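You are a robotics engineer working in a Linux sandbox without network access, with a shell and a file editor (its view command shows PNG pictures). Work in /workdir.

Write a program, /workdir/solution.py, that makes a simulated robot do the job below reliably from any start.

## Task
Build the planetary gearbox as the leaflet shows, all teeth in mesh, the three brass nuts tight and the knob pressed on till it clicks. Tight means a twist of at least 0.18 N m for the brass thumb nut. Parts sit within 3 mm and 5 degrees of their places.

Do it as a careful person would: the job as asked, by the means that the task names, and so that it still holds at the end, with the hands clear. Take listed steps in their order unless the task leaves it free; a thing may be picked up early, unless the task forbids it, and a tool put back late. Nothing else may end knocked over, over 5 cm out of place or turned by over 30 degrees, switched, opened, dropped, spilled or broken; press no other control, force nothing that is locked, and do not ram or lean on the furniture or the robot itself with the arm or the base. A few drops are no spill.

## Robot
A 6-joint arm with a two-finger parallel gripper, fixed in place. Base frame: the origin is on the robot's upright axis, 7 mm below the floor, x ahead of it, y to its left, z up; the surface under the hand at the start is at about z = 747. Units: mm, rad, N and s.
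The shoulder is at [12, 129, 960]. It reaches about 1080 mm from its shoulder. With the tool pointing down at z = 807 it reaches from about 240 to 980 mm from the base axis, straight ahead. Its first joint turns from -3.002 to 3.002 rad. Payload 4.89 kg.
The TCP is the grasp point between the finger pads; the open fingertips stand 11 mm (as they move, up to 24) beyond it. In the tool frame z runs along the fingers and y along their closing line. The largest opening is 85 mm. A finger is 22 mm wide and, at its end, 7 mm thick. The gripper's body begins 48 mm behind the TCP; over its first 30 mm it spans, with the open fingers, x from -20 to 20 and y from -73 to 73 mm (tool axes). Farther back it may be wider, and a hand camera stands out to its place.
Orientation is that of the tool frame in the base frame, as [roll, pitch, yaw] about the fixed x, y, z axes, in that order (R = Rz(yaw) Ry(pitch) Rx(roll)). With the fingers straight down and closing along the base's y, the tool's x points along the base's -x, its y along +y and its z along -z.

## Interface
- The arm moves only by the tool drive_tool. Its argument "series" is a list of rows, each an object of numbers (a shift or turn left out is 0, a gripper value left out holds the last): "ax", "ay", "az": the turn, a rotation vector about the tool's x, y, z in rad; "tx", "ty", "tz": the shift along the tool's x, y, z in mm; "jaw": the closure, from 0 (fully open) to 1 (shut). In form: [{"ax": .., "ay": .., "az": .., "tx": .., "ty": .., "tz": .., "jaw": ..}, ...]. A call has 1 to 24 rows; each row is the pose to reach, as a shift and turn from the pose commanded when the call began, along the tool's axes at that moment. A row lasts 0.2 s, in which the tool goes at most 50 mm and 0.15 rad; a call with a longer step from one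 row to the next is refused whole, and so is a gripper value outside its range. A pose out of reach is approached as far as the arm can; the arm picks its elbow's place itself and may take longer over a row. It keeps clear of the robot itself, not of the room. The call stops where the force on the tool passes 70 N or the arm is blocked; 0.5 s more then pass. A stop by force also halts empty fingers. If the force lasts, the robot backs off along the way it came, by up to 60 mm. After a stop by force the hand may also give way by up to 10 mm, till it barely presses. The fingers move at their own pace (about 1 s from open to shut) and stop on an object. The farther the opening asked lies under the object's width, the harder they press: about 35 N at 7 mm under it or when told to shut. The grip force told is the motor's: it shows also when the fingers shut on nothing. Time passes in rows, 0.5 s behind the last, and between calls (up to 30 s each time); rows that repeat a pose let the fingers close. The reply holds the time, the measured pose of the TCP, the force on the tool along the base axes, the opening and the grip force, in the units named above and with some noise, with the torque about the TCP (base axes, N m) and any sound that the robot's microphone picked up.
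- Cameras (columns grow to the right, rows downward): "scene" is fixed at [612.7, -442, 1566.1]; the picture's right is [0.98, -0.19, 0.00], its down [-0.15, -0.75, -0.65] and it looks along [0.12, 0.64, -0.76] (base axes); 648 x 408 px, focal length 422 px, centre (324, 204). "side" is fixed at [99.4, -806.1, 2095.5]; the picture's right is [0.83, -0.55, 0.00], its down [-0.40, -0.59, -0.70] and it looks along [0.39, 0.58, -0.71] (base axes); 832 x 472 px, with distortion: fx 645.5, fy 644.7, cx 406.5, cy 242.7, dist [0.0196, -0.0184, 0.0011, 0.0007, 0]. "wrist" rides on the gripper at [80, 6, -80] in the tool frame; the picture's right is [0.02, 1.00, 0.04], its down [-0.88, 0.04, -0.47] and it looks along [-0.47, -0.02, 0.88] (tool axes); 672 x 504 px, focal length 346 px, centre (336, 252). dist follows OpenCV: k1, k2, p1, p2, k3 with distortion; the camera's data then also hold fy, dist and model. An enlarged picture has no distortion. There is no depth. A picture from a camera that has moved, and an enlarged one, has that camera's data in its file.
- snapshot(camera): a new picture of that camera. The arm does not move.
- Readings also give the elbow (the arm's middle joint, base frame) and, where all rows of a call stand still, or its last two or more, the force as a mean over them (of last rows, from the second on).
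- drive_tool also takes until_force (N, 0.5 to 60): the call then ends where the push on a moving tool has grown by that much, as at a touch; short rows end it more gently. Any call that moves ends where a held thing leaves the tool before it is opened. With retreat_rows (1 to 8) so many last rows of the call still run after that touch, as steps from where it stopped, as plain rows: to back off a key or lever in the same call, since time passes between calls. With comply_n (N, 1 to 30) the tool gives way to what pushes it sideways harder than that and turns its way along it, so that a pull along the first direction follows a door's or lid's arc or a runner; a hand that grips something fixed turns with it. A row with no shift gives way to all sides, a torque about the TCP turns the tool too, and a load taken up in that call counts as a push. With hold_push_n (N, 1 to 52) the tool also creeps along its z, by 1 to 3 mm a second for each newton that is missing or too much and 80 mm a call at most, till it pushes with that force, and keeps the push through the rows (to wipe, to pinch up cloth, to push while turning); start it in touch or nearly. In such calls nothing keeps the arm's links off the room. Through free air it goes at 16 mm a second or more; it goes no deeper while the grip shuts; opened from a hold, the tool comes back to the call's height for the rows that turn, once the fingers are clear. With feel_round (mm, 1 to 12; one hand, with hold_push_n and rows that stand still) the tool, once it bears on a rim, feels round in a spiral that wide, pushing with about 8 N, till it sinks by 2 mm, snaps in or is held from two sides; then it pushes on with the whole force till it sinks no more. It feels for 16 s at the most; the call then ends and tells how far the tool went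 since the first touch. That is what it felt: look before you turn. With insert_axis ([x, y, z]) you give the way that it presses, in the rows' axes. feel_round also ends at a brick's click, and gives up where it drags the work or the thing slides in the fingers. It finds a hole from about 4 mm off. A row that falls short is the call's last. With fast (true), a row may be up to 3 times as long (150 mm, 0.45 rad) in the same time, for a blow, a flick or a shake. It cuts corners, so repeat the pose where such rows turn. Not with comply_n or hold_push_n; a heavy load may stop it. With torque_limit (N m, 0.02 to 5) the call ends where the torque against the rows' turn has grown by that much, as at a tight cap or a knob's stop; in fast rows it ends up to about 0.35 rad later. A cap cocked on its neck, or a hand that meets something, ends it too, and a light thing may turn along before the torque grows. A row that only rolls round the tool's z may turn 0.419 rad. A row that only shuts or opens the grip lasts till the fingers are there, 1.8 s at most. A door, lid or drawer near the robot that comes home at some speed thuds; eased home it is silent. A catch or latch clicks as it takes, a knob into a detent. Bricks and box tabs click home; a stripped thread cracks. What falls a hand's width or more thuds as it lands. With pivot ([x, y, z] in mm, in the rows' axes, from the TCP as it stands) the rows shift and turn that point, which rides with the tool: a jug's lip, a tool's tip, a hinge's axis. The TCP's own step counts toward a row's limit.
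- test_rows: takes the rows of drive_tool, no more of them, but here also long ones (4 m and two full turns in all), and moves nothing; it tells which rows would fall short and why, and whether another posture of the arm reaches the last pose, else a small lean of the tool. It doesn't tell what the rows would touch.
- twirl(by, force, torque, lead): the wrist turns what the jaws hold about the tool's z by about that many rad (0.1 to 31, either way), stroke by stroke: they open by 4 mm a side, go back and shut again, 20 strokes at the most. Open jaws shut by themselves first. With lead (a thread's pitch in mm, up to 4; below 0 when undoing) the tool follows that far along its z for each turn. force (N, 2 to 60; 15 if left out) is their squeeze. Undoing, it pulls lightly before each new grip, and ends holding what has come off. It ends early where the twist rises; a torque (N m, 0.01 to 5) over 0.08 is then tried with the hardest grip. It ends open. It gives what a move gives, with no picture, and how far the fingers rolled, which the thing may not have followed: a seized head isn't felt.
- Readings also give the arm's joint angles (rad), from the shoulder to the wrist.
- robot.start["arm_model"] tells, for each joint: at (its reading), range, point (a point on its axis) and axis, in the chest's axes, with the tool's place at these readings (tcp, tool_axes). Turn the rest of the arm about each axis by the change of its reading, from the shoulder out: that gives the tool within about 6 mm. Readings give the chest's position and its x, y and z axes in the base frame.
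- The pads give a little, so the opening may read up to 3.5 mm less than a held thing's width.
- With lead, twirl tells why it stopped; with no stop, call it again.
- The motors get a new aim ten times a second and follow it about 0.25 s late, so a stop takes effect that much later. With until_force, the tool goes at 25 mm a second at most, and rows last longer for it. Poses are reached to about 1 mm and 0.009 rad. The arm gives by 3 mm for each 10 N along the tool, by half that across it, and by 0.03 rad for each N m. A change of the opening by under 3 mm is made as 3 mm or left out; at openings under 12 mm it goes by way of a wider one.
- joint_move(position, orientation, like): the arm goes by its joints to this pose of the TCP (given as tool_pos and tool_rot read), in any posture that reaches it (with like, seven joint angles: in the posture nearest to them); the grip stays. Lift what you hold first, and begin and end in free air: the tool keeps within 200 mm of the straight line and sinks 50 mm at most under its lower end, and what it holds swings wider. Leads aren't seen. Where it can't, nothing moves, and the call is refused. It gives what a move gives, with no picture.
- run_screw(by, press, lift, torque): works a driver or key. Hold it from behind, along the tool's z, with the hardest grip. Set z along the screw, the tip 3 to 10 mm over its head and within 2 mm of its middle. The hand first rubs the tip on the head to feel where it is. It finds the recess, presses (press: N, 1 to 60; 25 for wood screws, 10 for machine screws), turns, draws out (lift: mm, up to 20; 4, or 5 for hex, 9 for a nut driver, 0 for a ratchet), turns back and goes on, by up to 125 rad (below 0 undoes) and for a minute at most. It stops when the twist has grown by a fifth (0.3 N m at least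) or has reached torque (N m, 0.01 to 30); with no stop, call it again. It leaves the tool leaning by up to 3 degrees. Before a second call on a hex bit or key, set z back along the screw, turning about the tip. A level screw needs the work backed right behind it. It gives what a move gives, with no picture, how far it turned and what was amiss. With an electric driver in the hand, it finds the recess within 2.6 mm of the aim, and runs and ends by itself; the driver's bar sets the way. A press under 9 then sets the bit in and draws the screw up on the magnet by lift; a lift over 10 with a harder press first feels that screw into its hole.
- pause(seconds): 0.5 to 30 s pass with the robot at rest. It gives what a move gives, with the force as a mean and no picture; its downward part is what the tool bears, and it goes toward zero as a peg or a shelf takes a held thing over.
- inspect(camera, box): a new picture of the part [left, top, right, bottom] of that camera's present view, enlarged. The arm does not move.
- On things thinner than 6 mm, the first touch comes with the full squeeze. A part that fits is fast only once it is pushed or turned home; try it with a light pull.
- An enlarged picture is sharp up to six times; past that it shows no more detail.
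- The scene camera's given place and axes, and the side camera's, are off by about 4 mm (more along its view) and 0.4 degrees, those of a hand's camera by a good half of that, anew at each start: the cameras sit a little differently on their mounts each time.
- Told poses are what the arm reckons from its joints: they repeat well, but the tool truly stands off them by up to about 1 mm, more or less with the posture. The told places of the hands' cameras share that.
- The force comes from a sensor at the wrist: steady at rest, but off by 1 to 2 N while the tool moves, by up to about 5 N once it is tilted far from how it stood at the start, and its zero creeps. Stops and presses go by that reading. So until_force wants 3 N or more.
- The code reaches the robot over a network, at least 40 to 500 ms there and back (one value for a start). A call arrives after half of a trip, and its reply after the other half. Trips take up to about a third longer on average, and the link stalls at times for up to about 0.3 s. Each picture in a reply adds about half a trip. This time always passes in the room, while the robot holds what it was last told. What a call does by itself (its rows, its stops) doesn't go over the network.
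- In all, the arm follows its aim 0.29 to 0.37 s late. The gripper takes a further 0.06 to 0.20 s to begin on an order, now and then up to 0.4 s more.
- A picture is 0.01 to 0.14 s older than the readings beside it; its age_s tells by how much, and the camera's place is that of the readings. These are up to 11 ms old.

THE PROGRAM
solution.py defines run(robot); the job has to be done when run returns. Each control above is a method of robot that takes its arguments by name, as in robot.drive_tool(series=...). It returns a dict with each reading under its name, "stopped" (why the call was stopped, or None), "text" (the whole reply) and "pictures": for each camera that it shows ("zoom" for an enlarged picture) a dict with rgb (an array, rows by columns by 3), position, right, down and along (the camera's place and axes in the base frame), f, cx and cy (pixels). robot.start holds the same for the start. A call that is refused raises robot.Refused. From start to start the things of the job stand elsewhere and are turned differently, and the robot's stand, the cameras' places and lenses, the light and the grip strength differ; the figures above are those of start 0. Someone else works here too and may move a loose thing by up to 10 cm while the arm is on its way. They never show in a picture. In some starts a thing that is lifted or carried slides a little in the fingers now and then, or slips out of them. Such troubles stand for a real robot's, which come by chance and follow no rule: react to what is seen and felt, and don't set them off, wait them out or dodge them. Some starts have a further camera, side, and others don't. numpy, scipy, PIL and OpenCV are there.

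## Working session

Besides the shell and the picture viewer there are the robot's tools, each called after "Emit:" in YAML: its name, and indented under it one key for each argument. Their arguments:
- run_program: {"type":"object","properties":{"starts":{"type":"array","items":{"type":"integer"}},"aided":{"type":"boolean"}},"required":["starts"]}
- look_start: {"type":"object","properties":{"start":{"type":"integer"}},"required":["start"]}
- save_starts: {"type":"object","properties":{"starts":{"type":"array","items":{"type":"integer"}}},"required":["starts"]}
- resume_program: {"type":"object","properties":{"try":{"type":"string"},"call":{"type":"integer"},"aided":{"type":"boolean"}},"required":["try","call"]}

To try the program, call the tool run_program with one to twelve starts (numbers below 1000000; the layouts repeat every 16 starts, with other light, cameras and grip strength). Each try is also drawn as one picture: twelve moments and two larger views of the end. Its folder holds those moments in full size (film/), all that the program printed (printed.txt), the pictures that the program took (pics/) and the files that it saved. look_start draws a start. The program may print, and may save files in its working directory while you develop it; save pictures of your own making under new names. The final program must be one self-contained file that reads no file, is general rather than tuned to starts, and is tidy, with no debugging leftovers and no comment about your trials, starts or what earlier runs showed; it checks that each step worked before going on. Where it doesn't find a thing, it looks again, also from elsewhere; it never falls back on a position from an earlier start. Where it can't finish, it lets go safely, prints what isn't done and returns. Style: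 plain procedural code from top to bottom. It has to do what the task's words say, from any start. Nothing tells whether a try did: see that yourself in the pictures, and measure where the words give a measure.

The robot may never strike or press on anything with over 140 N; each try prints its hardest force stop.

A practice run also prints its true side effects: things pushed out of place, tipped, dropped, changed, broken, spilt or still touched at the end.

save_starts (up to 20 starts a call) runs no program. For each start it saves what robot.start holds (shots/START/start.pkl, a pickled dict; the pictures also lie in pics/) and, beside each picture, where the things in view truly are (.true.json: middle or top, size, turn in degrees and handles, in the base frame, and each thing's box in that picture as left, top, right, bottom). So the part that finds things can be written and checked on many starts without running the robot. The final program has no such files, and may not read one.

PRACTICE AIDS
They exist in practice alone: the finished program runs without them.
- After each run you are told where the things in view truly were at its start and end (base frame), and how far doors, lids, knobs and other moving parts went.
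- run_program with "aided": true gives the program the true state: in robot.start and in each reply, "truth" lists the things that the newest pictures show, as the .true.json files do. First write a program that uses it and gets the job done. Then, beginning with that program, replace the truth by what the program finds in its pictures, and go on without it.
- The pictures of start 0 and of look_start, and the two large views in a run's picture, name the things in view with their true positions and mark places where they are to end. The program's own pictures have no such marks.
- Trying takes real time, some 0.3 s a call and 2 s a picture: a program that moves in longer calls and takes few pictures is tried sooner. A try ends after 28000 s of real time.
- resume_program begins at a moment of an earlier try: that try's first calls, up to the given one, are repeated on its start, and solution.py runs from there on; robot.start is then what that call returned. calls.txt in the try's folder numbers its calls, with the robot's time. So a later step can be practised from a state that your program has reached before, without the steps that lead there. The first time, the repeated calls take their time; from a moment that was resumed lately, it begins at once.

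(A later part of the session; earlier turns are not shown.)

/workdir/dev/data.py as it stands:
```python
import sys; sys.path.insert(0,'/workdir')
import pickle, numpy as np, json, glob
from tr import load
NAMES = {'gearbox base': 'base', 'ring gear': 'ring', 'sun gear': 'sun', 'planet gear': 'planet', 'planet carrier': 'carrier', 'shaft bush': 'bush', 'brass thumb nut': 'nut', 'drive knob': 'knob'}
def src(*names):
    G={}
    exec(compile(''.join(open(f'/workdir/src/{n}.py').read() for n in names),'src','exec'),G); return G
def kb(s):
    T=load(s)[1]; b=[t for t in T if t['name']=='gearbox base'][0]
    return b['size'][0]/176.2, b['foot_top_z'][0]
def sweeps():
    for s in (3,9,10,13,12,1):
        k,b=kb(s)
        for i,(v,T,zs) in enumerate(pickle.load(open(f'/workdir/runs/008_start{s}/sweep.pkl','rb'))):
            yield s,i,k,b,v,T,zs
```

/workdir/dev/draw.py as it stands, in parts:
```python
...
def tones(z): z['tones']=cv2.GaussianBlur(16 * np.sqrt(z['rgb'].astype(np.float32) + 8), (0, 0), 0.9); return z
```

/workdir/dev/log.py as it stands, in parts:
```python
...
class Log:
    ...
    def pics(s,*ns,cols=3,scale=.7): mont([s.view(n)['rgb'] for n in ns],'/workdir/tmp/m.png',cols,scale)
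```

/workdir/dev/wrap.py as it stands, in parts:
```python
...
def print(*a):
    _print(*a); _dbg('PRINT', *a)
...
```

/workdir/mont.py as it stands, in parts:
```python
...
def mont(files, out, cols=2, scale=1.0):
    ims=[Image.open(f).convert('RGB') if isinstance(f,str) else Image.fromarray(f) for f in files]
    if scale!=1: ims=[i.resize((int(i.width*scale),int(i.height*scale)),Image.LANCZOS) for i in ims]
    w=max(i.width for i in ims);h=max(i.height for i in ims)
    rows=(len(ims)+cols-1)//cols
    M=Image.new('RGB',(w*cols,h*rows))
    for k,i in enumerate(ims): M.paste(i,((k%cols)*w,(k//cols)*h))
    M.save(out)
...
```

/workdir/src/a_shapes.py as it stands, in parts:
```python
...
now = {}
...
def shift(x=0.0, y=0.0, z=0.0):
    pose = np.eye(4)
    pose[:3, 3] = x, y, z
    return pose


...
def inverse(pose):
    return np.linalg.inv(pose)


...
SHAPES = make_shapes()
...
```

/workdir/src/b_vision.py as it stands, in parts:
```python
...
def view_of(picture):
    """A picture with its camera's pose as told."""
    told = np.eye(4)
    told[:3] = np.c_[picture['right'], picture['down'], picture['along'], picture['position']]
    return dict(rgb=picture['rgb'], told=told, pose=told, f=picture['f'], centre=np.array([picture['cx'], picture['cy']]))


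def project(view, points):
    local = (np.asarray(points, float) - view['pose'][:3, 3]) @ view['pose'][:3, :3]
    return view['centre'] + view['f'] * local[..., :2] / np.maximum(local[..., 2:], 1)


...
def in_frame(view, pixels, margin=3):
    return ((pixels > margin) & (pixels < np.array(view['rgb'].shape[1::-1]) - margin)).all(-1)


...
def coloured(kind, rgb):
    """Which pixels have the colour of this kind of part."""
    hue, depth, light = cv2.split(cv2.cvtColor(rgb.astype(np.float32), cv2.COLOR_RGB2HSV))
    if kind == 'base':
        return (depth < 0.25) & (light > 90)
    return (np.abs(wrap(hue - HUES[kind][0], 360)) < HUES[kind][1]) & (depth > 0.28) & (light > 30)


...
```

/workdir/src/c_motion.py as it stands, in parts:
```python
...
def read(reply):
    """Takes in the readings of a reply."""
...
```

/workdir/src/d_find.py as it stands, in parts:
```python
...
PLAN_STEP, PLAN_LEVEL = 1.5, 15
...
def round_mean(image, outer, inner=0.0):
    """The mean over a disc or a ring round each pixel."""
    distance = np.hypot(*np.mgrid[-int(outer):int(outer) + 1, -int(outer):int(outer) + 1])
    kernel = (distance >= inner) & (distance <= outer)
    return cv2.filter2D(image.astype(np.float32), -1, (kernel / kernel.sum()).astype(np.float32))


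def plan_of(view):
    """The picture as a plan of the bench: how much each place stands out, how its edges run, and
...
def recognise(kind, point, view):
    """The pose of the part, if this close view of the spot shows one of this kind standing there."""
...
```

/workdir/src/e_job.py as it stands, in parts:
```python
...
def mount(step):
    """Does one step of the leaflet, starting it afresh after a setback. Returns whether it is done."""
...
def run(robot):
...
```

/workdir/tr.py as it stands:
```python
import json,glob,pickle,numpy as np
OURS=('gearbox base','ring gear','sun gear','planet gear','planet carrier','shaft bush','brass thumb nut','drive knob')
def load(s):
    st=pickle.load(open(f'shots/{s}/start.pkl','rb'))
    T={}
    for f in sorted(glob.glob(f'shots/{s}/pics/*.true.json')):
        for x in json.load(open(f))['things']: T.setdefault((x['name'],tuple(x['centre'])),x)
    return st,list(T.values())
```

Emit:
run_program:
  starts: [1107,1108,1109,1110,1115,1116,1117,1118,1119,1120,1121,1122]

```text
start 1107: the program ran to its end; ended at 1191 s after 437 calls; force stops 0; side effects: none; picture: runs/026_start1107/film.png
truly, at the start (base frame, mm): gearbox base middle [631.0, 152.0, 767.0], turned -178.0 degrees; ring gear middle [675.0, 367.0, 747.0], turned -81.0 degrees; sun gear middle [792.0, 246.0, 763.0], turned 36.0 degrees; planet gear middle [472.0, -152.0, 750.0], turned 71.0 degrees; planet gear middle [680.0, 519.0, 750.0], turned 110.0 degrees; planet gear middle [775.0, 508.0, 750.0], turned -61.0 degrees; planet carrier middle [743.0, -30.0, 744.0], turned -146.0 degrees; shaft bush middle [658.0, -33.0, 747.0], turned -64.0 degrees; brass thumb nut middle [748.0, -238.0, 747.0], turned -95.0 degrees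; brass thumb nut middle [854.0, 465.0, 747.0], turned 41.0 degrees; brass thumb nut middle [850.0, 162.0, 747.0], turned 132.0 degrees; drive knob middle [480.0, 40.0, 752.0], turned -131.0 degrees; extruder cover middle [631.0, -335.0, 747.0], turned -39.0 degrees; red thumb nut middle [797.0, -392.0, 747.0], turned -65.0 degrees; red thumb nut middle [747.0, -442.0, 747.0], turned -91.0 degrees; extruder body middle [634.0, -522.0, 748.0], turned -136.0 degrees
truly, at the end (base frame, mm): gearbox base middle [631.0, 152.0, 767.0], turned -178.0 degrees; ring gear middle [631.0, 152.0, 763.0], turned -98.0 degrees; sun gear middle [631.0, 152.0, 780.0], turned 37.0 degrees; planet gear middle [632.0, 114.0, 767.0], turned 172.0 degrees; planet gear middle [663.0, 172.0, 767.0], turned 100.0 degrees; planet gear middle [598.0, 169.0, 767.0], turned -116.0 degrees; planet carrier middle [639.0, 157.0, 781.0], turned -58.0 degrees; shaft bush middle [631.0, 152.0, 786.0], turned -33.0 degrees; brass thumb nut middle [598.0, 170.0, 792.0], turned -12.0 degrees; brass thumb nut middle [663.0, 172.0, 792.0], turned 90.0 degrees; brass thumb nut middle [632.0, 114.0, 792.0], turned -132.0 degrees; drive knob middle [631.0, 152.0, 807.0], turned -82.0 degrees; leaflet middle [1023.0, 50.0, 880.0], turned -89.0 degrees
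The gearbox is built: teeth in mesh, nuts tight, knob clicked on.

start 1108: the program ran to its end; ended at 1209 s after 361 calls; force stops 0; side effects: none; picture: runs/026_start1108/film.png
truly, at the start (base frame, mm): gearbox base middle [606.0, -26.0, 770.0], turned 165.0 degrees; ring gear middle [673.0, 227.0, 749.0], turned -87.0 degrees; sun gear middle [746.0, -384.0, 766.0], turned -7.0 degrees; planet gear middle [821.0, 119.0, 752.0], turned 90.0 degrees; planet gear middle [684.0, 358.0, 752.0], turned -95.0 degrees; planet gear middle [503.0, 256.0, 752.0], turned -136.0 degrees; planet carrier middle [720.0, -218.0, 746.0], turned -31.0 degrees; shaft bush middle [468.0, -334.0, 749.0], turned -82.0 degrees; brass thumb nut middle [605.0, 391.0, 749.0], turned 89.0 degrees; brass thumb nut middle [584.0, -139.0, 749.0], turned 73.0 degrees; brass thumb nut middle [780.0, -9.0, 749.0], turned -105.0 degrees; drive knob middle [672.0, -367.0, 755.0], turned 46.0 degrees
truly, at the end (base frame, mm): gearbox base middle [612.0, -21.0, 770.0], turned 168.0 degrees; ring gear middle [611.0, -21.0, 766.0], turned -106.0 degrees; sun gear middle [612.0, -21.0, 783.0], turned 28.0 degrees; planet gear middle [603.0, -58.0, 769.0], turned 153.0 degrees; planet gear middle [583.0, 5.0, 769.0], turned 178.0 degrees; planet gear middle [648.0, -9.0, 769.0], turned -159.0 degrees; planet carrier middle [605.0, -14.0, 784.0], turned 48.0 degrees; shaft bush middle [612.0, -21.0, 789.0], turned -20.0 degrees; brass thumb nut middle [583.0, 5.0, 796.0], turned 24.0 degrees; brass thumb nut middle [604.0, -59.0, 796.0], turned 84.0 degrees; brass thumb nut middle [648.0, -9.0, 796.0], turned -129.0 degrees; drive knob middle [612.0, -21.0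, 810.0], turned 28.0 degrees; leaflet middle [989.0, 40.0, 876.0], turned -84.0 degrees
The gearbox is built: teeth in mesh, nuts tight, knob clicked on.

start 1109: the program ran to its end; ended at 1076 s after 376 calls; force stops 0; side effects: none; picture: runs/026_start1109/film.png
truly, at the start (base frame, mm): gearbox base middle [676.0, 144.0, 777.0], turned -97.0 degrees; ring gear middle [646.0, 349.0, 754.0], turned -94.0 degrees; sun gear middle [583.0, -173.0, 772.0], turned -143.0 degrees; planet gear middle [805.0, 428.0, 758.0], turned 109.0 degrees; planet gear middle [454.0, 282.0, 758.0], turned 6.0 degrees; planet gear middle [486.0, 107.0, 758.0], turned 171.0 degrees; planet carrier middle [794.0, -41.0, 751.0], turned -111.0 degrees; shaft bush middle [440.0, 365.0, 754.0], turned -124.0 degrees; brass thumb nut middle [427.0, 492.0, 755.0], turned 14.0 degrees; brass thumb nut middle [491.0, 201.0, 755.0], turned 17.0 degrees; brass thumb nut middle [691.0, -203.0, 755.0], turned -121.0 degrees; drive knob middle [803.0, 105.0, 760.0], turned -65.0 degrees
truly, at the end (base frame, mm): gearbox base middle [676.0, 144.0, 777.0], turned -97.0 degrees; ring gear middle [676.0, 144.0, 773.0], turned -139.0 degrees; sun gear middle [676.0, 144.0, 791.0], turned -115.0 degrees; planet gear middle [651.0, 111.0, 776.0], turned 128.0 degrees; planet gear middle [660.0, 182.0, 776.0], turned -88.0 degrees; planet gear middle [717.0, 139.0, 776.0], turned 152.0 degrees; planet carrier middle [686.0, 142.0, 792.0], turned -97.0 degrees; shaft bush middle [676.0, 144.0, 798.0], turned -177.0 degrees; brass thumb nut middle [651.0, 111.0, 805.0], turned -65.0 degrees; brass thumb nut middle [717.0, 139.0, 805.0], turned -34.0 degrees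; brass thumb nut middle [659.0, 182.0, 805.0], turned -116.0 degrees; drive knob middle [676.0, 144.0, 821.0], turned -57.0 degrees; leaflet middle [987.0, 95.0, 870.0], turned -92.0 degrees
The gearbox is built: teeth in mesh, nuts tight, knob clicked on.

start 1110: the program ran to its end; ended at 1116 s after 367 calls; force stops 0; side effects: none; picture: runs/026_start1110/film.png
truly, at the start (base frame, mm): gearbox base middle [748.0, 210.0, 763.0], turned -74.0 degrees; ring gear middle [608.0, 493.0, 739.0], turned 177.0 degrees; sun gear middle [708.0, 48.0, 758.0], turned -136.0 degrees; planet gear middle [540.0, 642.0, 743.0], turned 95.0 degrees; planet gear middle [830.0, 26.0, 743.0], turned -66.0 degrees; planet gear middle [552.0, 264.0, 743.0], turned -13.0 degrees; planet carrier middle [872.0, -131.0, 735.0], turned 91.0 degrees; shaft bush middle [856.0, 363.0, 739.0], turned -15.0 degrees; brass thumb nut middle [809.0, 483.0, 740.0], turned -153.0 degrees; brass thumb nut middle [774.0, 424.0, 740.0], turned 43.0 degrees; brass thumb nut middle [574.0, 30.0, 740.0], turned 175.0 degrees; drive knob middle [641.0, -84.0, 745.0], turned -23.0 degrees
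truly, at the end (base frame, mm): gearbox base middle [746.0, 210.0, 763.0], turned -74.0 degrees; ring gear middle [746.0, 210.0, 758.0], turned 136.0 degrees; sun gear middle [746.0, 210.0, 777.0], turned -105.0 degrees; planet gear middle [736.0, 169.0, 762.0], turned 112.0 degrees; planet gear middle [787.0, 221.0, 762.0], turned -56.0 degrees; planet gear middle [715.0, 239.0, 762.0], turned -80.0 degrees; planet carrier middle [744.0, 199.0, 778.0], turned 166.0 degrees; shaft bush middle [746.0, 210.0, 784.0], turned -30.0 degrees; brass thumb nut middle [736.0, 168.0, 791.0], turned -133.0 degrees; brass thumb nut middle [787.0, 221.0, 791.0], turned 50.0 degrees; brass thumb nut middle [715.0, 239.0, 791.0], turned -158.0 degrees; drive knob middle [746.0, 210.0, 807.0], turned 15.0 degrees; leaflet middle [1057.0, 235.0, 865.0], turned -99.0 degrees
The gearbox is built: teeth in mesh, nuts tight, knob clicked on.

start 1115: the program ran to its end; ended at 1201 s after 421 calls; force stops 0; side effects: none; picture: runs/026_start1115/film.png
truly, at the start (base frame, mm): gearbox base middle [676.0, 265.0, 761.0], turned 102.0 degrees; ring gear middle [584.0, 483.0, 738.0], turned -85.0 degrees; sun gear middle [622.0, -111.0, 756.0], turned -46.0 degrees; planet gear middle [753.0, 507.0, 742.0], turned -124.0 degrees; planet gear middle [620.0, 666.0, 742.0], turned 24.0 degrees; planet gear middle [467.0, 192.0, 742.0], turned -156.0 degrees; planet carrier middle [510.0, 12.0, 734.0], turned 175.0 degrees; shaft bush middle [525.0, 103.0, 738.0], turned 138.0 degrees; brass thumb nut middle [707.0, 132.0, 739.0], turned 76.0 degrees; brass thumb nut middle [502.0, -78.0, 739.0], turned 86.0 degrees; brass thumb nut middle [504.0, 627.0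, 739.0], turned -108.0 degrees; drive knob middle [484.0, 728.0, 744.0], turned -80.0 degrees; red thumb nut middle [712.0, -185.0, 739.0], turned -55.0 degrees; extruder cover middle [612.0, -268.0, 737.0], turned -68.0 degrees; extruder body middle [591.0, -385.0, 738.0], turned -36.0 degrees; red thumb nut middle [807.0, -312.0, 739.0], turned -54.0 degrees
truly, at the end (base frame, mm): gearbox base middle [676.0, 265.0, 761.0], turned 102.0 degrees; ring gear middle [676.0, 265.0, 757.0], turned -112.0 degrees; sun gear middle [676.0, 265.0, 775.0], turned -8.0 degrees; planet gear middle [704.0, 233.0, 760.0], turned 159.0 degrees; planet gear middle [690.0, 305.0, 760.0], turned 38.0 degrees; planet gear middle [635.0, 257.0, 760.0], turned -154.0 degrees; planet carrier middle [683.0, 257.0, 777.0], turned -138.0 degrees; shaft bush middle [677.0, 265.0, 782.0], turned -165.0 degrees; brass thumb nut middle [635.0, 256.0, 789.0], turned -65.0 degrees; brass thumb nut middle [704.0, 233.0, 789.0], turned -65.0 degrees; brass thumb nut middle [689.0, 305.0, 789.0], turned 65.0 degrees; drive knob middle [676.0, 265.0, 805.0], turned -68.0 degrees; leaflet middle [939.0, 232.0, 873.0], turned -85.0 degrees
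The gearbox is built: teeth in mesh, nuts tight, knob clicked on.

start 1116: the program ran to its end; ended at 1143 s after 380 calls; force stops 0; side effects: none; picture: runs/026_start1116/film.png
truly, at the start (base frame, mm): gearbox base middle [848.0, 64.0, 771.0], turned -156.0 degrees; ring gear middle [791.0, 302.0, 748.0], turned -12.0 degrees; sun gear middle [718.0, -52.0, 766.0], turned -171.0 degrees; planet gear middle [700.0, 465.0, 751.0], turned 57.0 degrees; planet gear middle [1074.0, 256.0, 751.0], turned -78.0 degrees; planet gear middle [1039.0, 313.0, 751.0], turned -107.0 degrees; planet carrier middle [602.0, 142.0, 744.0], turned 131.0 degrees; shaft bush middle [834.0, -243.0, 748.0], turned 74.0 degrees; brass thumb nut middle [598.0, -169.0, 748.0], turned 70.0 degrees; brass thumb nut middle [766.0, -90.0, 748.0], turned -7.0 degrees; brass thumb nut middle [925.0, -45.0, 748.0], turned 119.0 degrees; drive knob middle [825.0, 511.0, 754.0], turned 28.0 degrees
truly, at the end (base frame, mm): gearbox base middle [847.0, 64.0, 771.0], turned -156.0 degrees; ring gear middle [847.0, 64.0, 766.0], turned -30.0 degrees; sun gear middle [847.0, 65.0, 784.0], turned -163.0 degrees; planet gear middle [806.0, 69.0, 770.0], turned 11.0 degrees; planet gear middle [864.0, 26.0, 770.0], turned -156.0 degrees; planet gear middle [872.0, 98.0, 770.0], turned -61.0 degrees; planet carrier middle [851.0, 55.0, 786.0], turned -156.0 degrees; shaft bush middle [847.0, 64.0, 791.0], turned 146.0 degrees; brass thumb nut middle [805.0, 69.0, 798.0], turned -99.0 degrees; brass thumb nut middle [871.0, 98.0, 798.0], turned 168.0 degrees; brass thumb nut middle [864.0, 26.0, 798.0], turned -101.0 degrees; drive knob middle [847.0, 65.0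, 814.0], turned 18.0 degrees; leaflet middle [1101.0, -10.0, 865.0], turned -94.0 degrees
The gearbox is built: teeth in mesh, nuts tight, knob clicked on.

start 1117: the program ran to its end; ended at 504 s after 222 calls; force stops 0; side effects: none; picture: runs/026_start1117/film.png
truly, at the start (base frame, mm): gearbox base middle [733.0, 172.0, 764.0], turned 152.0 degrees; ring gear middle [705.0, 562.0, 742.0], turned 53.0 degrees; sun gear middle [524.0, 232.0, 760.0], turned -170.0 degrees; planet gear middle [713.0, -234.0, 746.0], turned 140.0 degrees; planet gear middle [691.0, -29.0, 746.0], turned 81.0 degrees; planet gear middle [946.0, 573.0, 746.0], turned 59.0 degrees; planet carrier middle [794.0, -82.0, 739.0], turned -118.0 degrees; shaft bush middle [441.0, 310.0, 742.0], turned -122.0 degrees; brass thumb nut middle [738.0, 402.0, 743.0], turned -149.0 degrees; brass thumb nut middle [863.0, 12.0, 743.0], turned -13.0 degrees; brass thumb nut middle [818.0, 415.0, 743.0], turned -67.0 degrees; drive knob middle [578.0, -148.0, 748.0], turned 120.0 degrees
truly, at the end (base frame, mm): gearbox base middle [733.0, 172.0, 764.0], turned 152.0 degrees; ring gear middle [733.0, 172.0, 760.0], turned 8.0 degrees; sun gear middle [733.0, 172.0, 777.0], turned -170.0 degrees; planet gear middle [772.0, 173.0, 763.0], turned 163.0 degrees; planet gear middle [715.0, 138.0, 763.0], turned 139.0 degrees; planet gear middle [946.0, 573.0, 746.0], turned 59.0 degrees; planet carrier middle [794.0, -82.0, 739.0], turned -118.0 degrees; shaft bush middle [441.0, 310.0, 742.0], turned -122.0 degrees; brass thumb nut middle [738.0, 402.0, 743.0], turned -149.0 degrees; brass thumb nut middle [863.0, 12.0, 743.0], turned -13.0 degrees; brass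 thumb nut middle [818.0, 415.0, 743.0], turned -67.0 degrees; drive knob middle [578.0, -148.0, 748.0], turned 120.0 degrees
Not done: planet 3, carrier, nut 1, nut 2, nut 3, bush, knob

start 1118: the program ran to its end; ended at 1134 s after 365 calls; force stops 0; side effects: none; picture: runs/026_start1118/film.png
truly, at the start (base frame, mm): gearbox base middle [680.0, 28.0, 766.0], turned -76.0 degrees; ring gear middle [579.0, 235.0, 744.0], turned -81.0 degrees; sun gear middle [527.0, -7.0, 762.0], turned 142.0 degrees; planet gear middle [635.0, 433.0, 747.0], turned -14.0 degrees; planet gear middle [515.0, -111.0, 747.0], turned 175.0 degrees; planet gear middle [576.0, 380.0, 747.0], turned -65.0 degrees; planet carrier middle [641.0, -287.0, 740.0], turned 122.0 degrees; shaft bush middle [749.0, -195.0, 744.0], turned 19.0 degrees; brass thumb nut middle [516.0, 373.0, 744.0], turned -80.0 degrees; brass thumb nut middle [869.0, 242.0, 744.0], turned -165.0 degrees; brass thumb nut middle [459.0, -149.0, 744.0], turned 34.0 degrees; drive knob middle [464.0, -259.0, 750.0], turned 0.0 degrees
truly, at the end (base frame, mm): gearbox base middle [680.0, 28.0, 766.0], turned -76.0 degrees; ring gear middle [680.0, 28.0, 762.0], turned -100.0 degrees; sun gear middle [680.0, 28.0, 780.0], turned 145.0 degrees; planet gear middle [670.0, -11.0, 765.0], turned 6.0 degrees; planet gear middle [720.0, 38.0, 765.0], turned -162.0 degrees; planet gear middle [652.0, 57.0, 765.0], turned -138.0 degrees; planet carrier middle [678.0, 18.0, 781.0], turned 164.0 degrees; shaft bush middle [681.0, 28.0, 787.0], turned 47.0 degrees; brass thumb nut middle [669.0, -11.0, 793.0], turned -116.0 degrees; brass thumb nut middle [652.0, 57.0, 793.0], turned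 144.0 degrees; brass thumb nut middle [720.0, 38.0, 793.0], turned 21.0 degrees; drive knob middle [680.0, 28.0, 809.0], turned 86.0 degrees; leaflet middle [943.0, -69.0, 866.0], turned -80.0 degrees
The gearbox is built: teeth in mesh, nuts tight, knob clicked on.

start 1119: the program ran to its end; ended at 1122 s after 343 calls; force stops 0; side effects: none; picture: runs/026_start1119/film.png
truly, at the start (base frame, mm): gearbox base middle [773.0, 65.0, 766.0], turned -164.0 degrees; ring gear middle [767.0, 244.0, 746.0], turned -78.0 degrees; sun gear middle [618.0, 38.0, 762.0], turned -51.0 degrees; planet gear middle [701.0, -229.0, 749.0], turned -116.0 degrees; planet gear middle [784.0, 498.0, 749.0], turned 78.0 degrees; planet gear middle [712.0, -366.0, 749.0], turned -119.0 degrees; planet carrier middle [841.0, -312.0, 742.0], turned 128.0 degrees; shaft bush middle [711.0, -117.0, 746.0], turned 95.0 degrees; brass thumb nut middle [809.0, -118.0, 746.0], turned 139.0 degrees; brass thumb nut middle [569.0, 348.0, 746.0], turned 25.0 degrees; brass thumb nut middle [859.0, 278.0, 746.0], turned -115.0 degrees; drive knob middle [544.0, 257.0, 751.0], turned 80.0 degrees
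truly, at the end (base frame, mm): gearbox base middle [774.0, 65.0, 766.0], turned -164.0 degrees; ring gear middle [774.0, 65.0, 762.0], turned -91.0 degrees; sun gear middle [774.0, 65.0, 779.0], turned -43.0 degrees; planet gear middle [784.0, 28.0, 766.0], turned -146.0 degrees; planet gear middle [800.0, 93.0, 766.0], turned 94.0 degrees; planet gear middle [737.0, 74.0, 766.0], turned -98.0 degrees; planet carrier middle [777.0, 56.0, 780.0], turned -164.0 degrees; shaft bush middle [774.0, 65.0, 785.0], turned 157.0 degrees; brass thumb nut middle [784.0, 29.0, 791.0], turned -82.0 degrees; brass thumb nut middle [737.0, 74.0, 791.0], turned 140.0 degrees; brass thumb nut middle [800.0, 92.0, 791.0], turned 29.0 degrees; drive knob middle [774.0, 65.0, 806.0], turned 78.0 degrees; leaflet middle [1056.0, 78.0, 882.0], turned -95.0 degrees
The gearbox is built: teeth in mesh, nuts tight, knob clicked on.

start 1120: the program ran to its end; ended at 1141 s after 393 calls; force stops 0; side effects: none; picture: runs/026_start1120/film.png
truly, at the start (base frame, mm): gearbox base middle [782.0, 184.0, 775.0], turned -166.0 degrees; ring gear middle [716.0, 368.0, 754.0], turned -80.0 degrees; sun gear middle [867.0, -109.0, 771.0], turned 48.0 degrees; planet gear middle [900.0, 482.0, 757.0], turned 95.0 degrees; planet gear middle [601.0, 541.0, 757.0], turned 101.0 degrees; planet gear middle [778.0, 510.0, 757.0], turned 169.0 degrees; planet carrier middle [900.0, 30.0, 751.0], turned 165.0 degrees; shaft bush middle [718.0, -134.0, 754.0], turned 102.0 degrees; brass thumb nut middle [775.0, 581.0, 754.0], turned 39.0 degrees; brass thumb nut middle [663.0, 91.0, 754.0], turned -145.0 degrees; brass thumb nut middle [867.0, -184.0, 754.0],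 turned 35.0 degrees; drive knob middle [707.0, 0.0, 760.0], turned 141.0 degrees
truly, at the end (base frame, mm): gearbox base middle [782.0, 184.0, 775.0], turned -166.0 degrees; ring gear middle [782.0, 184.0, 771.0], turned -93.0 degrees; sun gear middle [782.0, 184.0, 788.0], turned 75.0 degrees; planet gear middle [791.0, 147.0, 774.0], turned -4.0 degrees; planet gear middle [745.0, 195.0, 774.0], turned 43.0 degrees; planet gear middle [808.0, 211.0, 774.0], turned -173.0 degrees; planet carrier middle [784.0, 175.0, 789.0], turned -166.0 degrees; shaft bush middle [782.0, 185.0, 794.0], turned 159.0 degrees; brass thumb nut middle [745.0, 195.0, 800.0], turned 160.0 degrees; brass thumb nut middle [791.0, 147.0, 800.0], turned 10.0 degrees; brass thumb nut middle [809.0, 211.0, 800.0], turned -144.0 degrees; drive knob middle [782.0, 184.0, 815.0], turned 135.0 degrees; leaflet middle [1104.0, 213.0, 872.0], turned -77.0 degrees
The gearbox is built: teeth in mesh, nuts tight, knob clicked on.

start 1121: the program ran to its end; ended at 1168 s after 385 calls; force stops 0; side effects: none; picture: runs/026_start1121/film.png
truly, at the start (base frame, mm): gearbox base middle [812.0, 226.0, 777.0], turned 11.0 degrees; ring gear middle [742.0, 509.0, 753.0], turned -164.0 degrees; sun gear middle [951.0, 53.0, 772.0], turned -87.0 degrees; planet gear middle [635.0, 400.0, 757.0], turned -46.0 degrees; planet gear middle [928.0, 552.0, 757.0], turned -45.0 degrees; planet gear middle [645.0, -48.0, 757.0], turned 180.0 degrees; planet carrier middle [960.0, -116.0, 749.0], turned 17.0 degrees; shaft bush middle [823.0, 649.0, 753.0], turned -8.0 degrees; brass thumb nut middle [862.0, 13.0, 753.0], turned 26.0 degrees; brass thumb nut middle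 [827.0, -84.0, 753.0], turned 166.0 degrees; brass thumb nut middle [634.0, 529.0, 753.0], turned -141.0 degrees; drive knob middle [578.0, 298.0, 759.0], turned 68.0 degrees
truly, at the end (base frame, mm): gearbox base middle [812.0, 226.0, 777.0], turned 11.0 degrees; ring gear middle [812.0, 226.0, 772.0], turned -160.0 degrees; sun gear middle [812.0, 226.0, 791.0], turned -68.0 degrees; planet gear middle [804.0, 269.0, 776.0], turned 19.0 degrees; planet gear middle [853.0, 212.0, 776.0], turned -100.0 degrees; planet gear middle [779.0, 198.0, 776.0], turned -124.0 degrees; planet carrier middle [822.0, 222.0, 792.0], turned -110.0 degrees; shaft bush middle [812.0, 226.0, 798.0], turned -72.0 degrees; brass thumb nut middle [804.0, 269.0, 805.0], turned -100.0 degrees; brass thumb nut middle [779.0, 198.0, 805.0], turned 49.0 degrees; brass thumb nut middle [853.0, 212.0, 805.0], turned 49.0 degrees; drive knob middle [812.0, 226.0, 822.0], turned 52.0 degrees; leaflet middle [1108.0, 173.0, 870.0], turned -88.0 degrees
The gearbox is built: teeth in mesh, nuts tight, knob clicked on.

start 1122: the program ran to its end; ended at 1103 s after 394 calls; force stops 0; side effects: none; picture: runs/026_start1122/film.png
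truly, at the start (base frame, mm): gearbox base middle [771.0, 107.0, 774.0], turned -82.0 degrees; ring gear middle [803.0, 325.0, 753.0], turned -76.0 degrees; sun gear middle [661.0, -236.0, 770.0], turned -159.0 degrees; planet gear middle [498.0, -25.0, 757.0], turned -81.0 degrees; planet gear middle [653.0, 383.0, 757.0], turned -10.0 degrees; planet gear middle [858.0, -260.0, 757.0], turned -114.0 degrees; planet carrier middle [779.0, -110.0, 750.0], turned 100.0 degrees; shaft bush middle [573.0, -31.0, 753.0], turned 117.0 degrees; brass thumb nut middle [473.0, 289.0, 754.0], turned 16.0 degrees; brass thumb nut middle [647.0, 95.0, 754.0], turned 176.0 degrees; brass thumb nut middle [645.0, 296.0, 754.0], turned 96.0 degrees; drive knob middle [960.0, 382.0, 759.0], turned -137.0 degrees; extruder cover middle [649.0, -366.0, 753.0], turned -61.0 degrees
truly, at the end (base frame, mm): gearbox base middle [771.0, 107.0, 774.0], turned -82.0 degrees; ring gear middle [771.0, 107.0, 770.0], turned -100.0 degrees; sun gear middle [771.0, 107.0, 787.0], turned -127.0 degrees; planet gear middle [748.0, 137.0, 774.0], turned -125.0 degrees; planet gear middle [809.0, 112.0, 774.0], turned -29.0 degrees; planet gear middle [757.0, 72.0, 774.0], turned -29.0 degrees; planet carrier middle [768.0, 98.0, 788.0], turned 158.0 degrees; shaft bush middle [771.0, 107.0, 794.0], turned 127.0 degrees; brass thumb nut middle [757.0, 72.0, 800.0], turned 153.0 degrees; brass thumb nut middle [809.0, 113.0, 800.0], turned -47.0 degrees; brass thumb nut middle [748.0, 138.0, 800.0], turned -158.0 degrees; drive knob middle [771.0, 107.0, 814.0], turned 172.0 degrees; leaflet middle [1016.0, 20.0, 889.0], turned -96.0 degrees
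The gearbox is built: teeth in mesh, nuts tight, knob clicked on.
```

```bash
cd /workdir && cp -r src old/v5 && cp solution.py old/solution_v5.py; ls runs/026_start1117; ls runs/026_start1117/pics | wc -l; ls runs/026_start1117/pics | head -5; cut -c1-150 runs/026_start1117/calls.txt | sed -n '1,6p;170,230p'
```

```text
calls.txt
film
film.png
pics
printed.txt
solution.py
222
000_scene.json
000_scene.png
000_side.json
000_side.png
000_wrist.json
1 3.3 s drive_tool
2 3.8 s snapshot
3 10.6 s drive_tool
4 11.1 s inspect
5 21.5 s drive_tool
6 22.0 s inspect
170 357.4 s drive_tool
171 357.9 s inspect
172 358.6 s inspect
173 362.5 s drive_tool
174 363.0 s inspect
175 363.6 s inspect
176 372.9 s inspect
177 374.1 s inspect
178 377.7 s drive_tool
179 378.2 s snapshot
180 381.1 s drive_tool
181 381.7 s snapshot
182 386.3 s drive_tool
183 386.7 s snapshot
184 393.1 s drive_tool
185 393.6 s snapshot
186 398.2 s drive_tool
187 398.7 s snapshot
188 399.6 s inspect
189 407.5 s drive_tool
190 408.0 s inspect
191 414.1 s drive_tool
192 414.6 s inspect
193 418.7 s drive_tool
194 419.2 s inspect
195 448.5 s drive_tool
196 450.4 s drive_tool
197 450.9 s snapshot
198 454.5 s drive_tool
199 455.0 s snapshot
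200 455.9 s inspect
201 460.9 s drive_tool
202 461.3 s snapshot
203 465.8 s drive_tool
204 466.3 s snapshot
205 470.0 s drive_tool
206 470.5 s snapshot
207 475.0 s drive_tool
208 475.5 s snapshot
209 479.5 s drive_tool
210 480.0 s snapshot
211 484.2 s drive_tool
212 484.7 s snapshot
213 488.9 s drive_tool
214 489.3 s snapshot
215 490.2 s inspect
216 491.6 s inspect
217 496.0 s drive_tool
218 496.5 s snapshot
219 500.0 s drive_tool
220 500.5 s snapshot
221 501.4 s inspect
222 504.2 s drive_tool
```

View /workdir/runs/026_start1117/film.png

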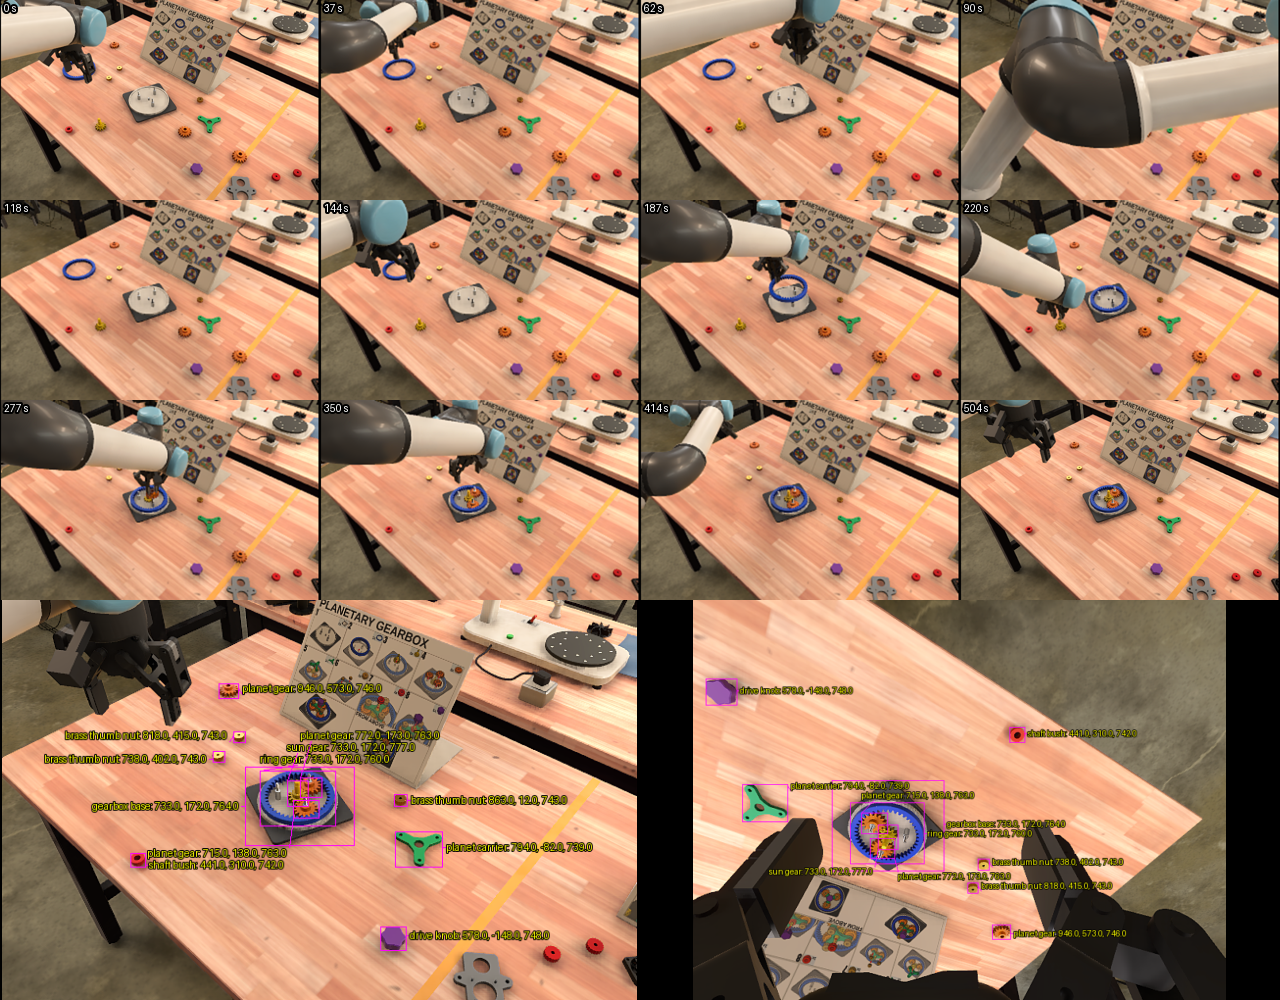

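```bash
cd /workdir && ls runs/026_start1117/pics/*.png | xargs -n1 basename | tr '\n' ' '; cat runs/026_start1117/pics/000_wrist.json; echo; cat $(ls runs/026_start1117/pics/*zoom*.json | head -1); echo; cut -d' ' -f1,4 runs/026_start1117/calls.txt | sed 's/drive_tool/d/; s/inspect/i/; s/snapshot/S/' | head -90 | tr '\n' ' '
```

```text
000_scene.png 000_side.png 000_wrist.png 002_wrist.png 005_zoom.png 008_zoom.png 012_zoom.png 016_zoom.png 020_zoom.png 023_wrist.png 024_zoom.png 025_zoom.png 027_zoom.png 028_zoom.png 030_zoom.png 031_zoom.png 032_zoom.png 033_zoom.png 035_zoom.png 036_zoom.png 039_wrist.png 040_zoom.png 041_zoom.png 044_wrist.png 045_zoom.png 046_zoom.png 047_zoom.png 050_wrist.png 051_zoom.png 052_zoom.png 055_wrist.png 057_wrist.png 058_zoom.png 060_zoom.png 063_wrist.png 065_wrist.png 068_wrist.png 070_wrist.png 071_zoom.png 072_zoom.png 075_wrist.png 078_wrist.png 079_zoom.png 081_zoom.png 082_zoom.png 085_zoom.png 086_zoom.png 089_zoom.png 090_zoom.png 092_zoom.png 095_zoom.png 100_zoom.png 103_zoom.png 104_zoom.png 117_zoom.png 119_zoom.png 121_zoom.png 127_zoom.png 129_zoom.png 130_zoom.png 144_zoom.png 145_zoom.png 146_zoom.png 149_zoom.png 151_zoom.png 156_zoom.png 159_zoom.png 160_zoom.png 174_zoom.png 175_zoom.png 176_zoom.png 179_zoom.png 181_zoom.png 186_zoom.png 189_zoom.png 190_zoom.png 196_zoom.png 197_zoom.png 198_zoom.png 201_zoom.png 202_zoom.png 204_zoom.png 205_zoom.png 207_zoom.png 208_zoom.png 209_zoom.png 211_zoom.png 213_wrist.png 215_wrist.png 217_wrist.png 220_wrist.png 222_wrist.png 223_zoom.png 225_zoom.png 228_zoom.png 230_zoom.png 234_wrist.png 236_wrist.png 237_zoom.png 239_wrist.png 241_wrist.png 243_wrist.png 246_wrist.png 248_wrist.png 250_wrist.png 252_wrist.png 253_zoom.png 254_zoom.png 256_wrist.png 258_wrist.png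 260_zoom.png {"position": [427.5, 256.7, 1079.9], "right": [-0.0513, 0.9977, 0.0447], "down": [0.8632, 0.0217, 0.5045], "along": [0.5023, 0.0644, -0.8622], "f": 351.6, "cx": 336.0, "cy": 252.0, "age_s": 0.129}
{"position": [620.8, 486.4, 966.9], "right": [-0.6888, 0.7232, 0.0501], "down": [0.643, 0.5776, 0.5029], "along": [0.3347, 0.3786, -0.8629], "f": 577.1, "cx": 391.0, "cy": 333.3, "age_s": 0.13}
1 d 2 S 3 d 4 i 5 d 6 i 7 d 8 d 9 i 10 d 11 d 12 i 13 d 14 d 15 i 16 d 17 S 18 i 19 i 20 i 21 i 22 i 23 i 24 i 25 i 26 i 27 i 28 d 29 S 30 i 31 i 32 d 33 S 34 i 35 i 36 i 37 d 38 S 39 i 40 i 41 d 42 S 43 d 44 S 45 i 46 i 47 d 48 S 49 d 50 S 51 d 52 S 53 d 54 S 55 i 56 i 57 d 58 S 59 d 60 S 61 i 62 d 63 i 64 i 65 d 66 i 67 i 68 d 69 i 70 i 71 d 72 i 73 d 74 i 75 d 76 d 77 d 78 d 79 i 80 d 81 i 82 i 83 d 84 d 85 d 86 d 87 d 88 d 89 d 90 d 
```

```bash
cd /workdir && cat > dev/pics.py <<'E'
exec(open('/workdir/dev/log.py').read())
import os
class Pics:
    def __init__(s,run):
        s.run=run; s.s=int(run.split('start')[1]); s.d=f'/workdir/runs/{run}/pics/'
        s.names=sorted(os.path.basename(f)[:-4] for f in glob.glob(s.d+'*.png') if 'wrist' in f or 'zoom' in f)
        st=pickle.load(open(f'/workdir/shots/{s.s%16}/start.pkl','rb'))
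        tool=shift(*st['tool_pos']); tool[:3,:3]=Rotation.from_euler('xyz',st['tool_rot']).as_matrix()
        s.mount=inverse(tool)@view_of(s.raw('000_wrist'))['told']
        s.k,s.b=kb(s.s%16); s.truth=[(NAMES[t['name']],np.array(t['middle'])) for t in load(s.s%16)[1] if t['name'] in NAMES]
        now.update(scale=s.k,bench=s.b,camera_error=np.eye(4),built={},loose=[],shoulder=np.array([12,129,960.]),mount=s.mount)
    def raw(s,n):
        p=json.load(open(s.d+n+'.json')); p['rgb']=cv2.imread(s.d+n+'.png')[...,::-1].copy(); return p
    def view(s,n,opening=0):
        if isinstance(n,int): n=[m for m in s.names if int(m[:3])==n][0]
        v=view_of(s.raw(n)); return tones(dict(v,tool=v['told']@inverse(s.mount),opening=opening))
E
cat > /tmp/a.py <<'E'
exec(open('/workdir/dev/pics.py').read())
P=Pics('026_start1117'); print(P.mount[:3,3]); pt=np.array([946,573,750.]); ims=[]
for n in P.names[1:]:
    v=P.view(n); px=project(v,pt)
    if not in_frame(v,px): continue
    if 'zoom' in n:
        print(n,px, recognise('planet',pt,v) is not None); ims.append(cv2.resize(v['rgb'],(336,252))); continue
    plan=plan_of(v); kind='planet'
    radius = SHAPES[kind]['radius'] * now['scale'] / PLAN_STEP
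    colour = coloured(kind, plan['rgb']) & plan['shown']
    grain = round_mean(plan['grain'], 1.15 * radius)
    curved = grain[..., 0] - np.hypot(grain[..., 1], grain[..., 2])
    alone = round_mean(plan['odd'], radius) - round_mean(plan['odd'], 1.8 * radius, 1.2 * radius)
    c=round_mean(colour, 0.85 * radius)
    score = cv2.GaussianBlur(c ** 2 * (curved + 0.6 * alone), (0, 0), radius / 4)
    near=np.linalg.norm(plan['points']-pt,axis=2)<15
    if not near.any(): print(n,'off plan'); continue
    i=np.unravel_index((score*near).argmax(),score.shape)
    print(n,px,np.array([score[i],c[i],curved[i],alone[i],round_mean(plan['bare'] - 0.3 * plan['shown'], radius + 18, radius + 4)[i],round_mean(plan['shown'],radius)[i]]))
    x,y=px.astype(int); ims.append(cv2.resize(cv2.getRectSubPix(v['rgb'],(84,63),(float(x),float(y))),(336,252)))
    h=cv2.cvtColor(cv2.getRectSubPix(v['rgb'],(21,21),(float(x),float(y))).astype(np.float32),cv2.COLOR_RGB2HSV); print('   hsv',np.percentile(h.reshape(-1,3),[10,50,90],axis=0).T.round(2).tolist())
mont(ims,'/workdir/tmp/m.png',4,1)
E
python3 /tmp/a.py
```

```text
Traceback (most recent call last):
  File "/tmp/a.py", line 2, in <module>
    P=Pics('026_start1117'); print(P.mount[:3,3]); pt=np.array([946,573,750.]); ims=[]
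  File "<string>", line 10, in __init__
KeyError: 'middle'
```

View /workdir/tmp/m.png

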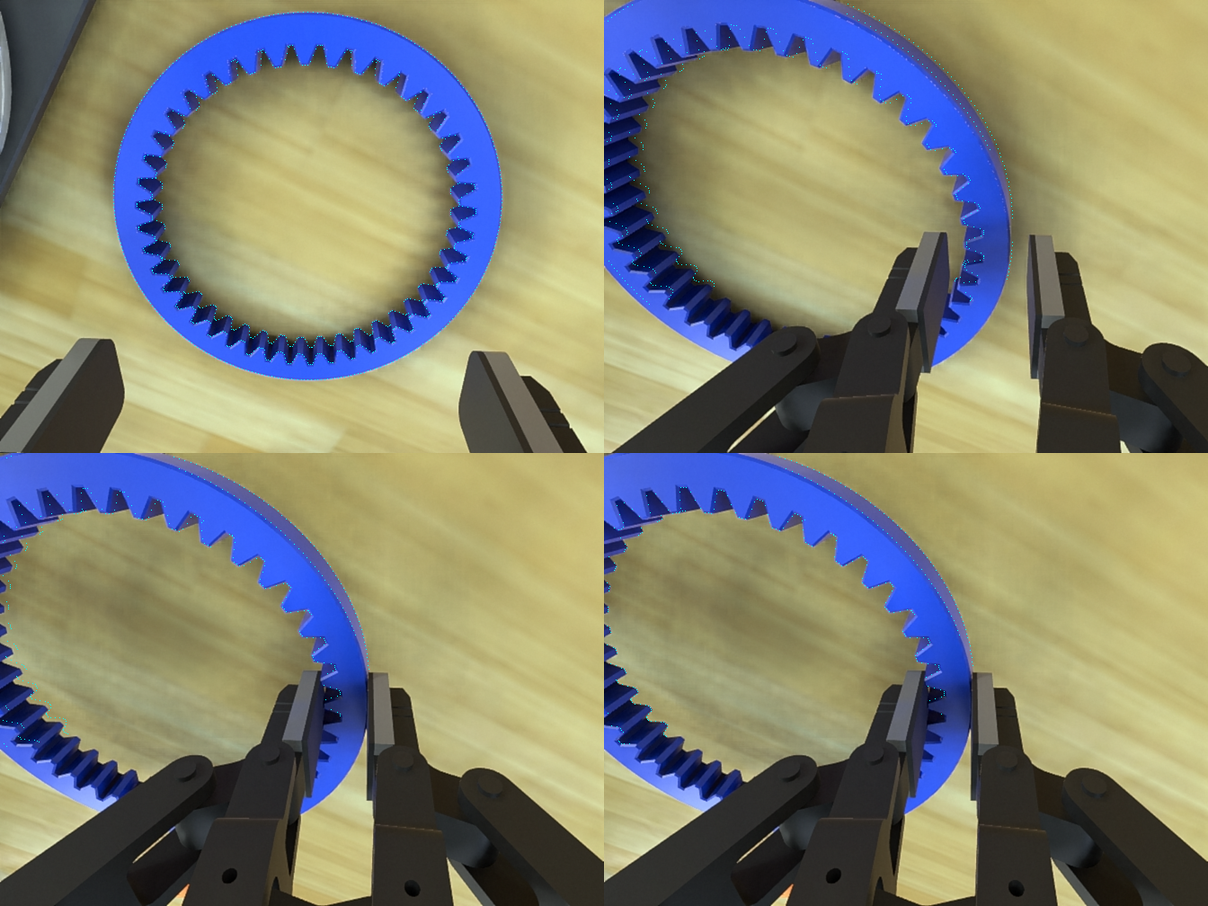

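```bash
cd /workdir && python3 -c "
from tr import load
print(load(13)[1][1])" && K=$(python3 -c "
from tr import load
t=load(13)[1][1]; print([k for k in t if 'mid' in k or 'pos' in k or 'cent' in k][0])") && sed -i "s/t\['middle'\]/t['$K']/" dev/pics.py && python3 /tmp/a.py
```

```text
{'name': 'ring gear', 'centre': [705.0, 562.0, 742.0], 'size': [148.0, 147.0, 15.0], 'yaw': 53.0, 'tilt': 0, 'foot_top_z': [735.0, 750.0], 'box': [238, 311, 304, 374]}
[ 29.63 550.05 -54.83]
002_wrist off plan
023_wrist off plan
031_zoom [412.77 294.65] True
036_zoom [424.77 288.65] True
055_wrist [258.06 273.1 ] [0.76 1.   0.55 0.56 0.47 1.  ]
   hsv [[23.23, 26.76, 29.59], [0.51, 0.73, 0.99], [40.0, 133.0, 220.0]]
057_wrist [320.43 423.27] [ 0.    0.41  0.02  0.   -0.3   1.  ]
   hsv [[30.0, 32.73, 38.18], [0.32, 0.35, 0.39], [29.0, 30.0, 32.0]]
063_wrist [131.65 315.56] [0.   0.98 0.01 0.04 0.27 1.  ]
   hsv [[27.0, 30.0, 33.75], [0.39, 0.41, 0.44], [36.0, 39.0, 41.0]]
065_wrist [449.7  308.89] [0.07 1.   0.03 0.08 0.29 1.  ]
   hsv [[26.25, 28.24, 30.0], [0.35, 0.42, 0.57], [40.0, 85.0, 91.0]]
078_wrist [394.23 447.34] [0.85 1.   0.59 0.57 0.48 1.  ]
   hsv [[21.36, 23.29, 25.77], [0.38, 0.69, 1.0], [123.0, 224.0, 255.0]]
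213_wrist [586.23 430.74] [ 0.    0.36  0.04  0.02 -0.29  1.  ]
   hsv [[21.82, 27.27, 32.73], [0.37, 0.45, 0.52], [21.0, 23.0, 29.0]]
215_wrist [519.86 335.93] [0.85 1.   0.67 0.5  0.42 1.  ]
   hsv [[21.31, 24.34, 27.1], [0.44, 0.69, 1.0], [157.0, 227.0, 249.0]]
217_wrist [187.68 451.84] [0.9  1.   0.56 0.78 0.68 1.  ]
   hsv [[22.5, 25.8, 27.72], [0.55, 0.83, 1.0], [128.0, 196.0, 220.0]]
222_wrist off plan
223_zoom [407.27 294.09] True
225_zoom [276.51 323.69] True
228_zoom [507.47 253.56] True
230_zoom [418.52 358.41] True
241_wrist [255.92 273.06] [0.82 1.   0.61 0.58 0.48 1.  ]
   hsv [[23.24, 27.1, 29.33], [0.5, 0.76, 1.0], [45.0, 182.0, 240.0]]
243_wrist [320.12 422.91] [ 0.   -0.    0.02 -0.01 -0.29  1.  ]
   hsv [[26.67, 33.33, 38.18], [0.33, 0.37, 0.41], [24.0, 26.0, 27.0]]
246_wrist [131.53 317.43] [0.01 0.99 0.01 0.03 0.1  1.  ]
   hsv [[27.69, 30.0, 33.75], [0.39, 0.43, 0.46], [34.0, 37.0, 39.0]]
248_wrist [449.59 308.98] [0.07 1.   0.04 0.08 0.29 1.  ]
   hsv [[26.47, 28.33, 30.0], [0.36, 0.42, 0.56], [40.0, 86.0, 91.0]]
258_wrist [395.07 447.92] [0.85 1.   0.59 0.6  0.49 1.  ]
   hsv [[20.71, 23.31, 25.93], [0.38, 0.69, 1.0], [111.0, 214.0, 248.0]]
```

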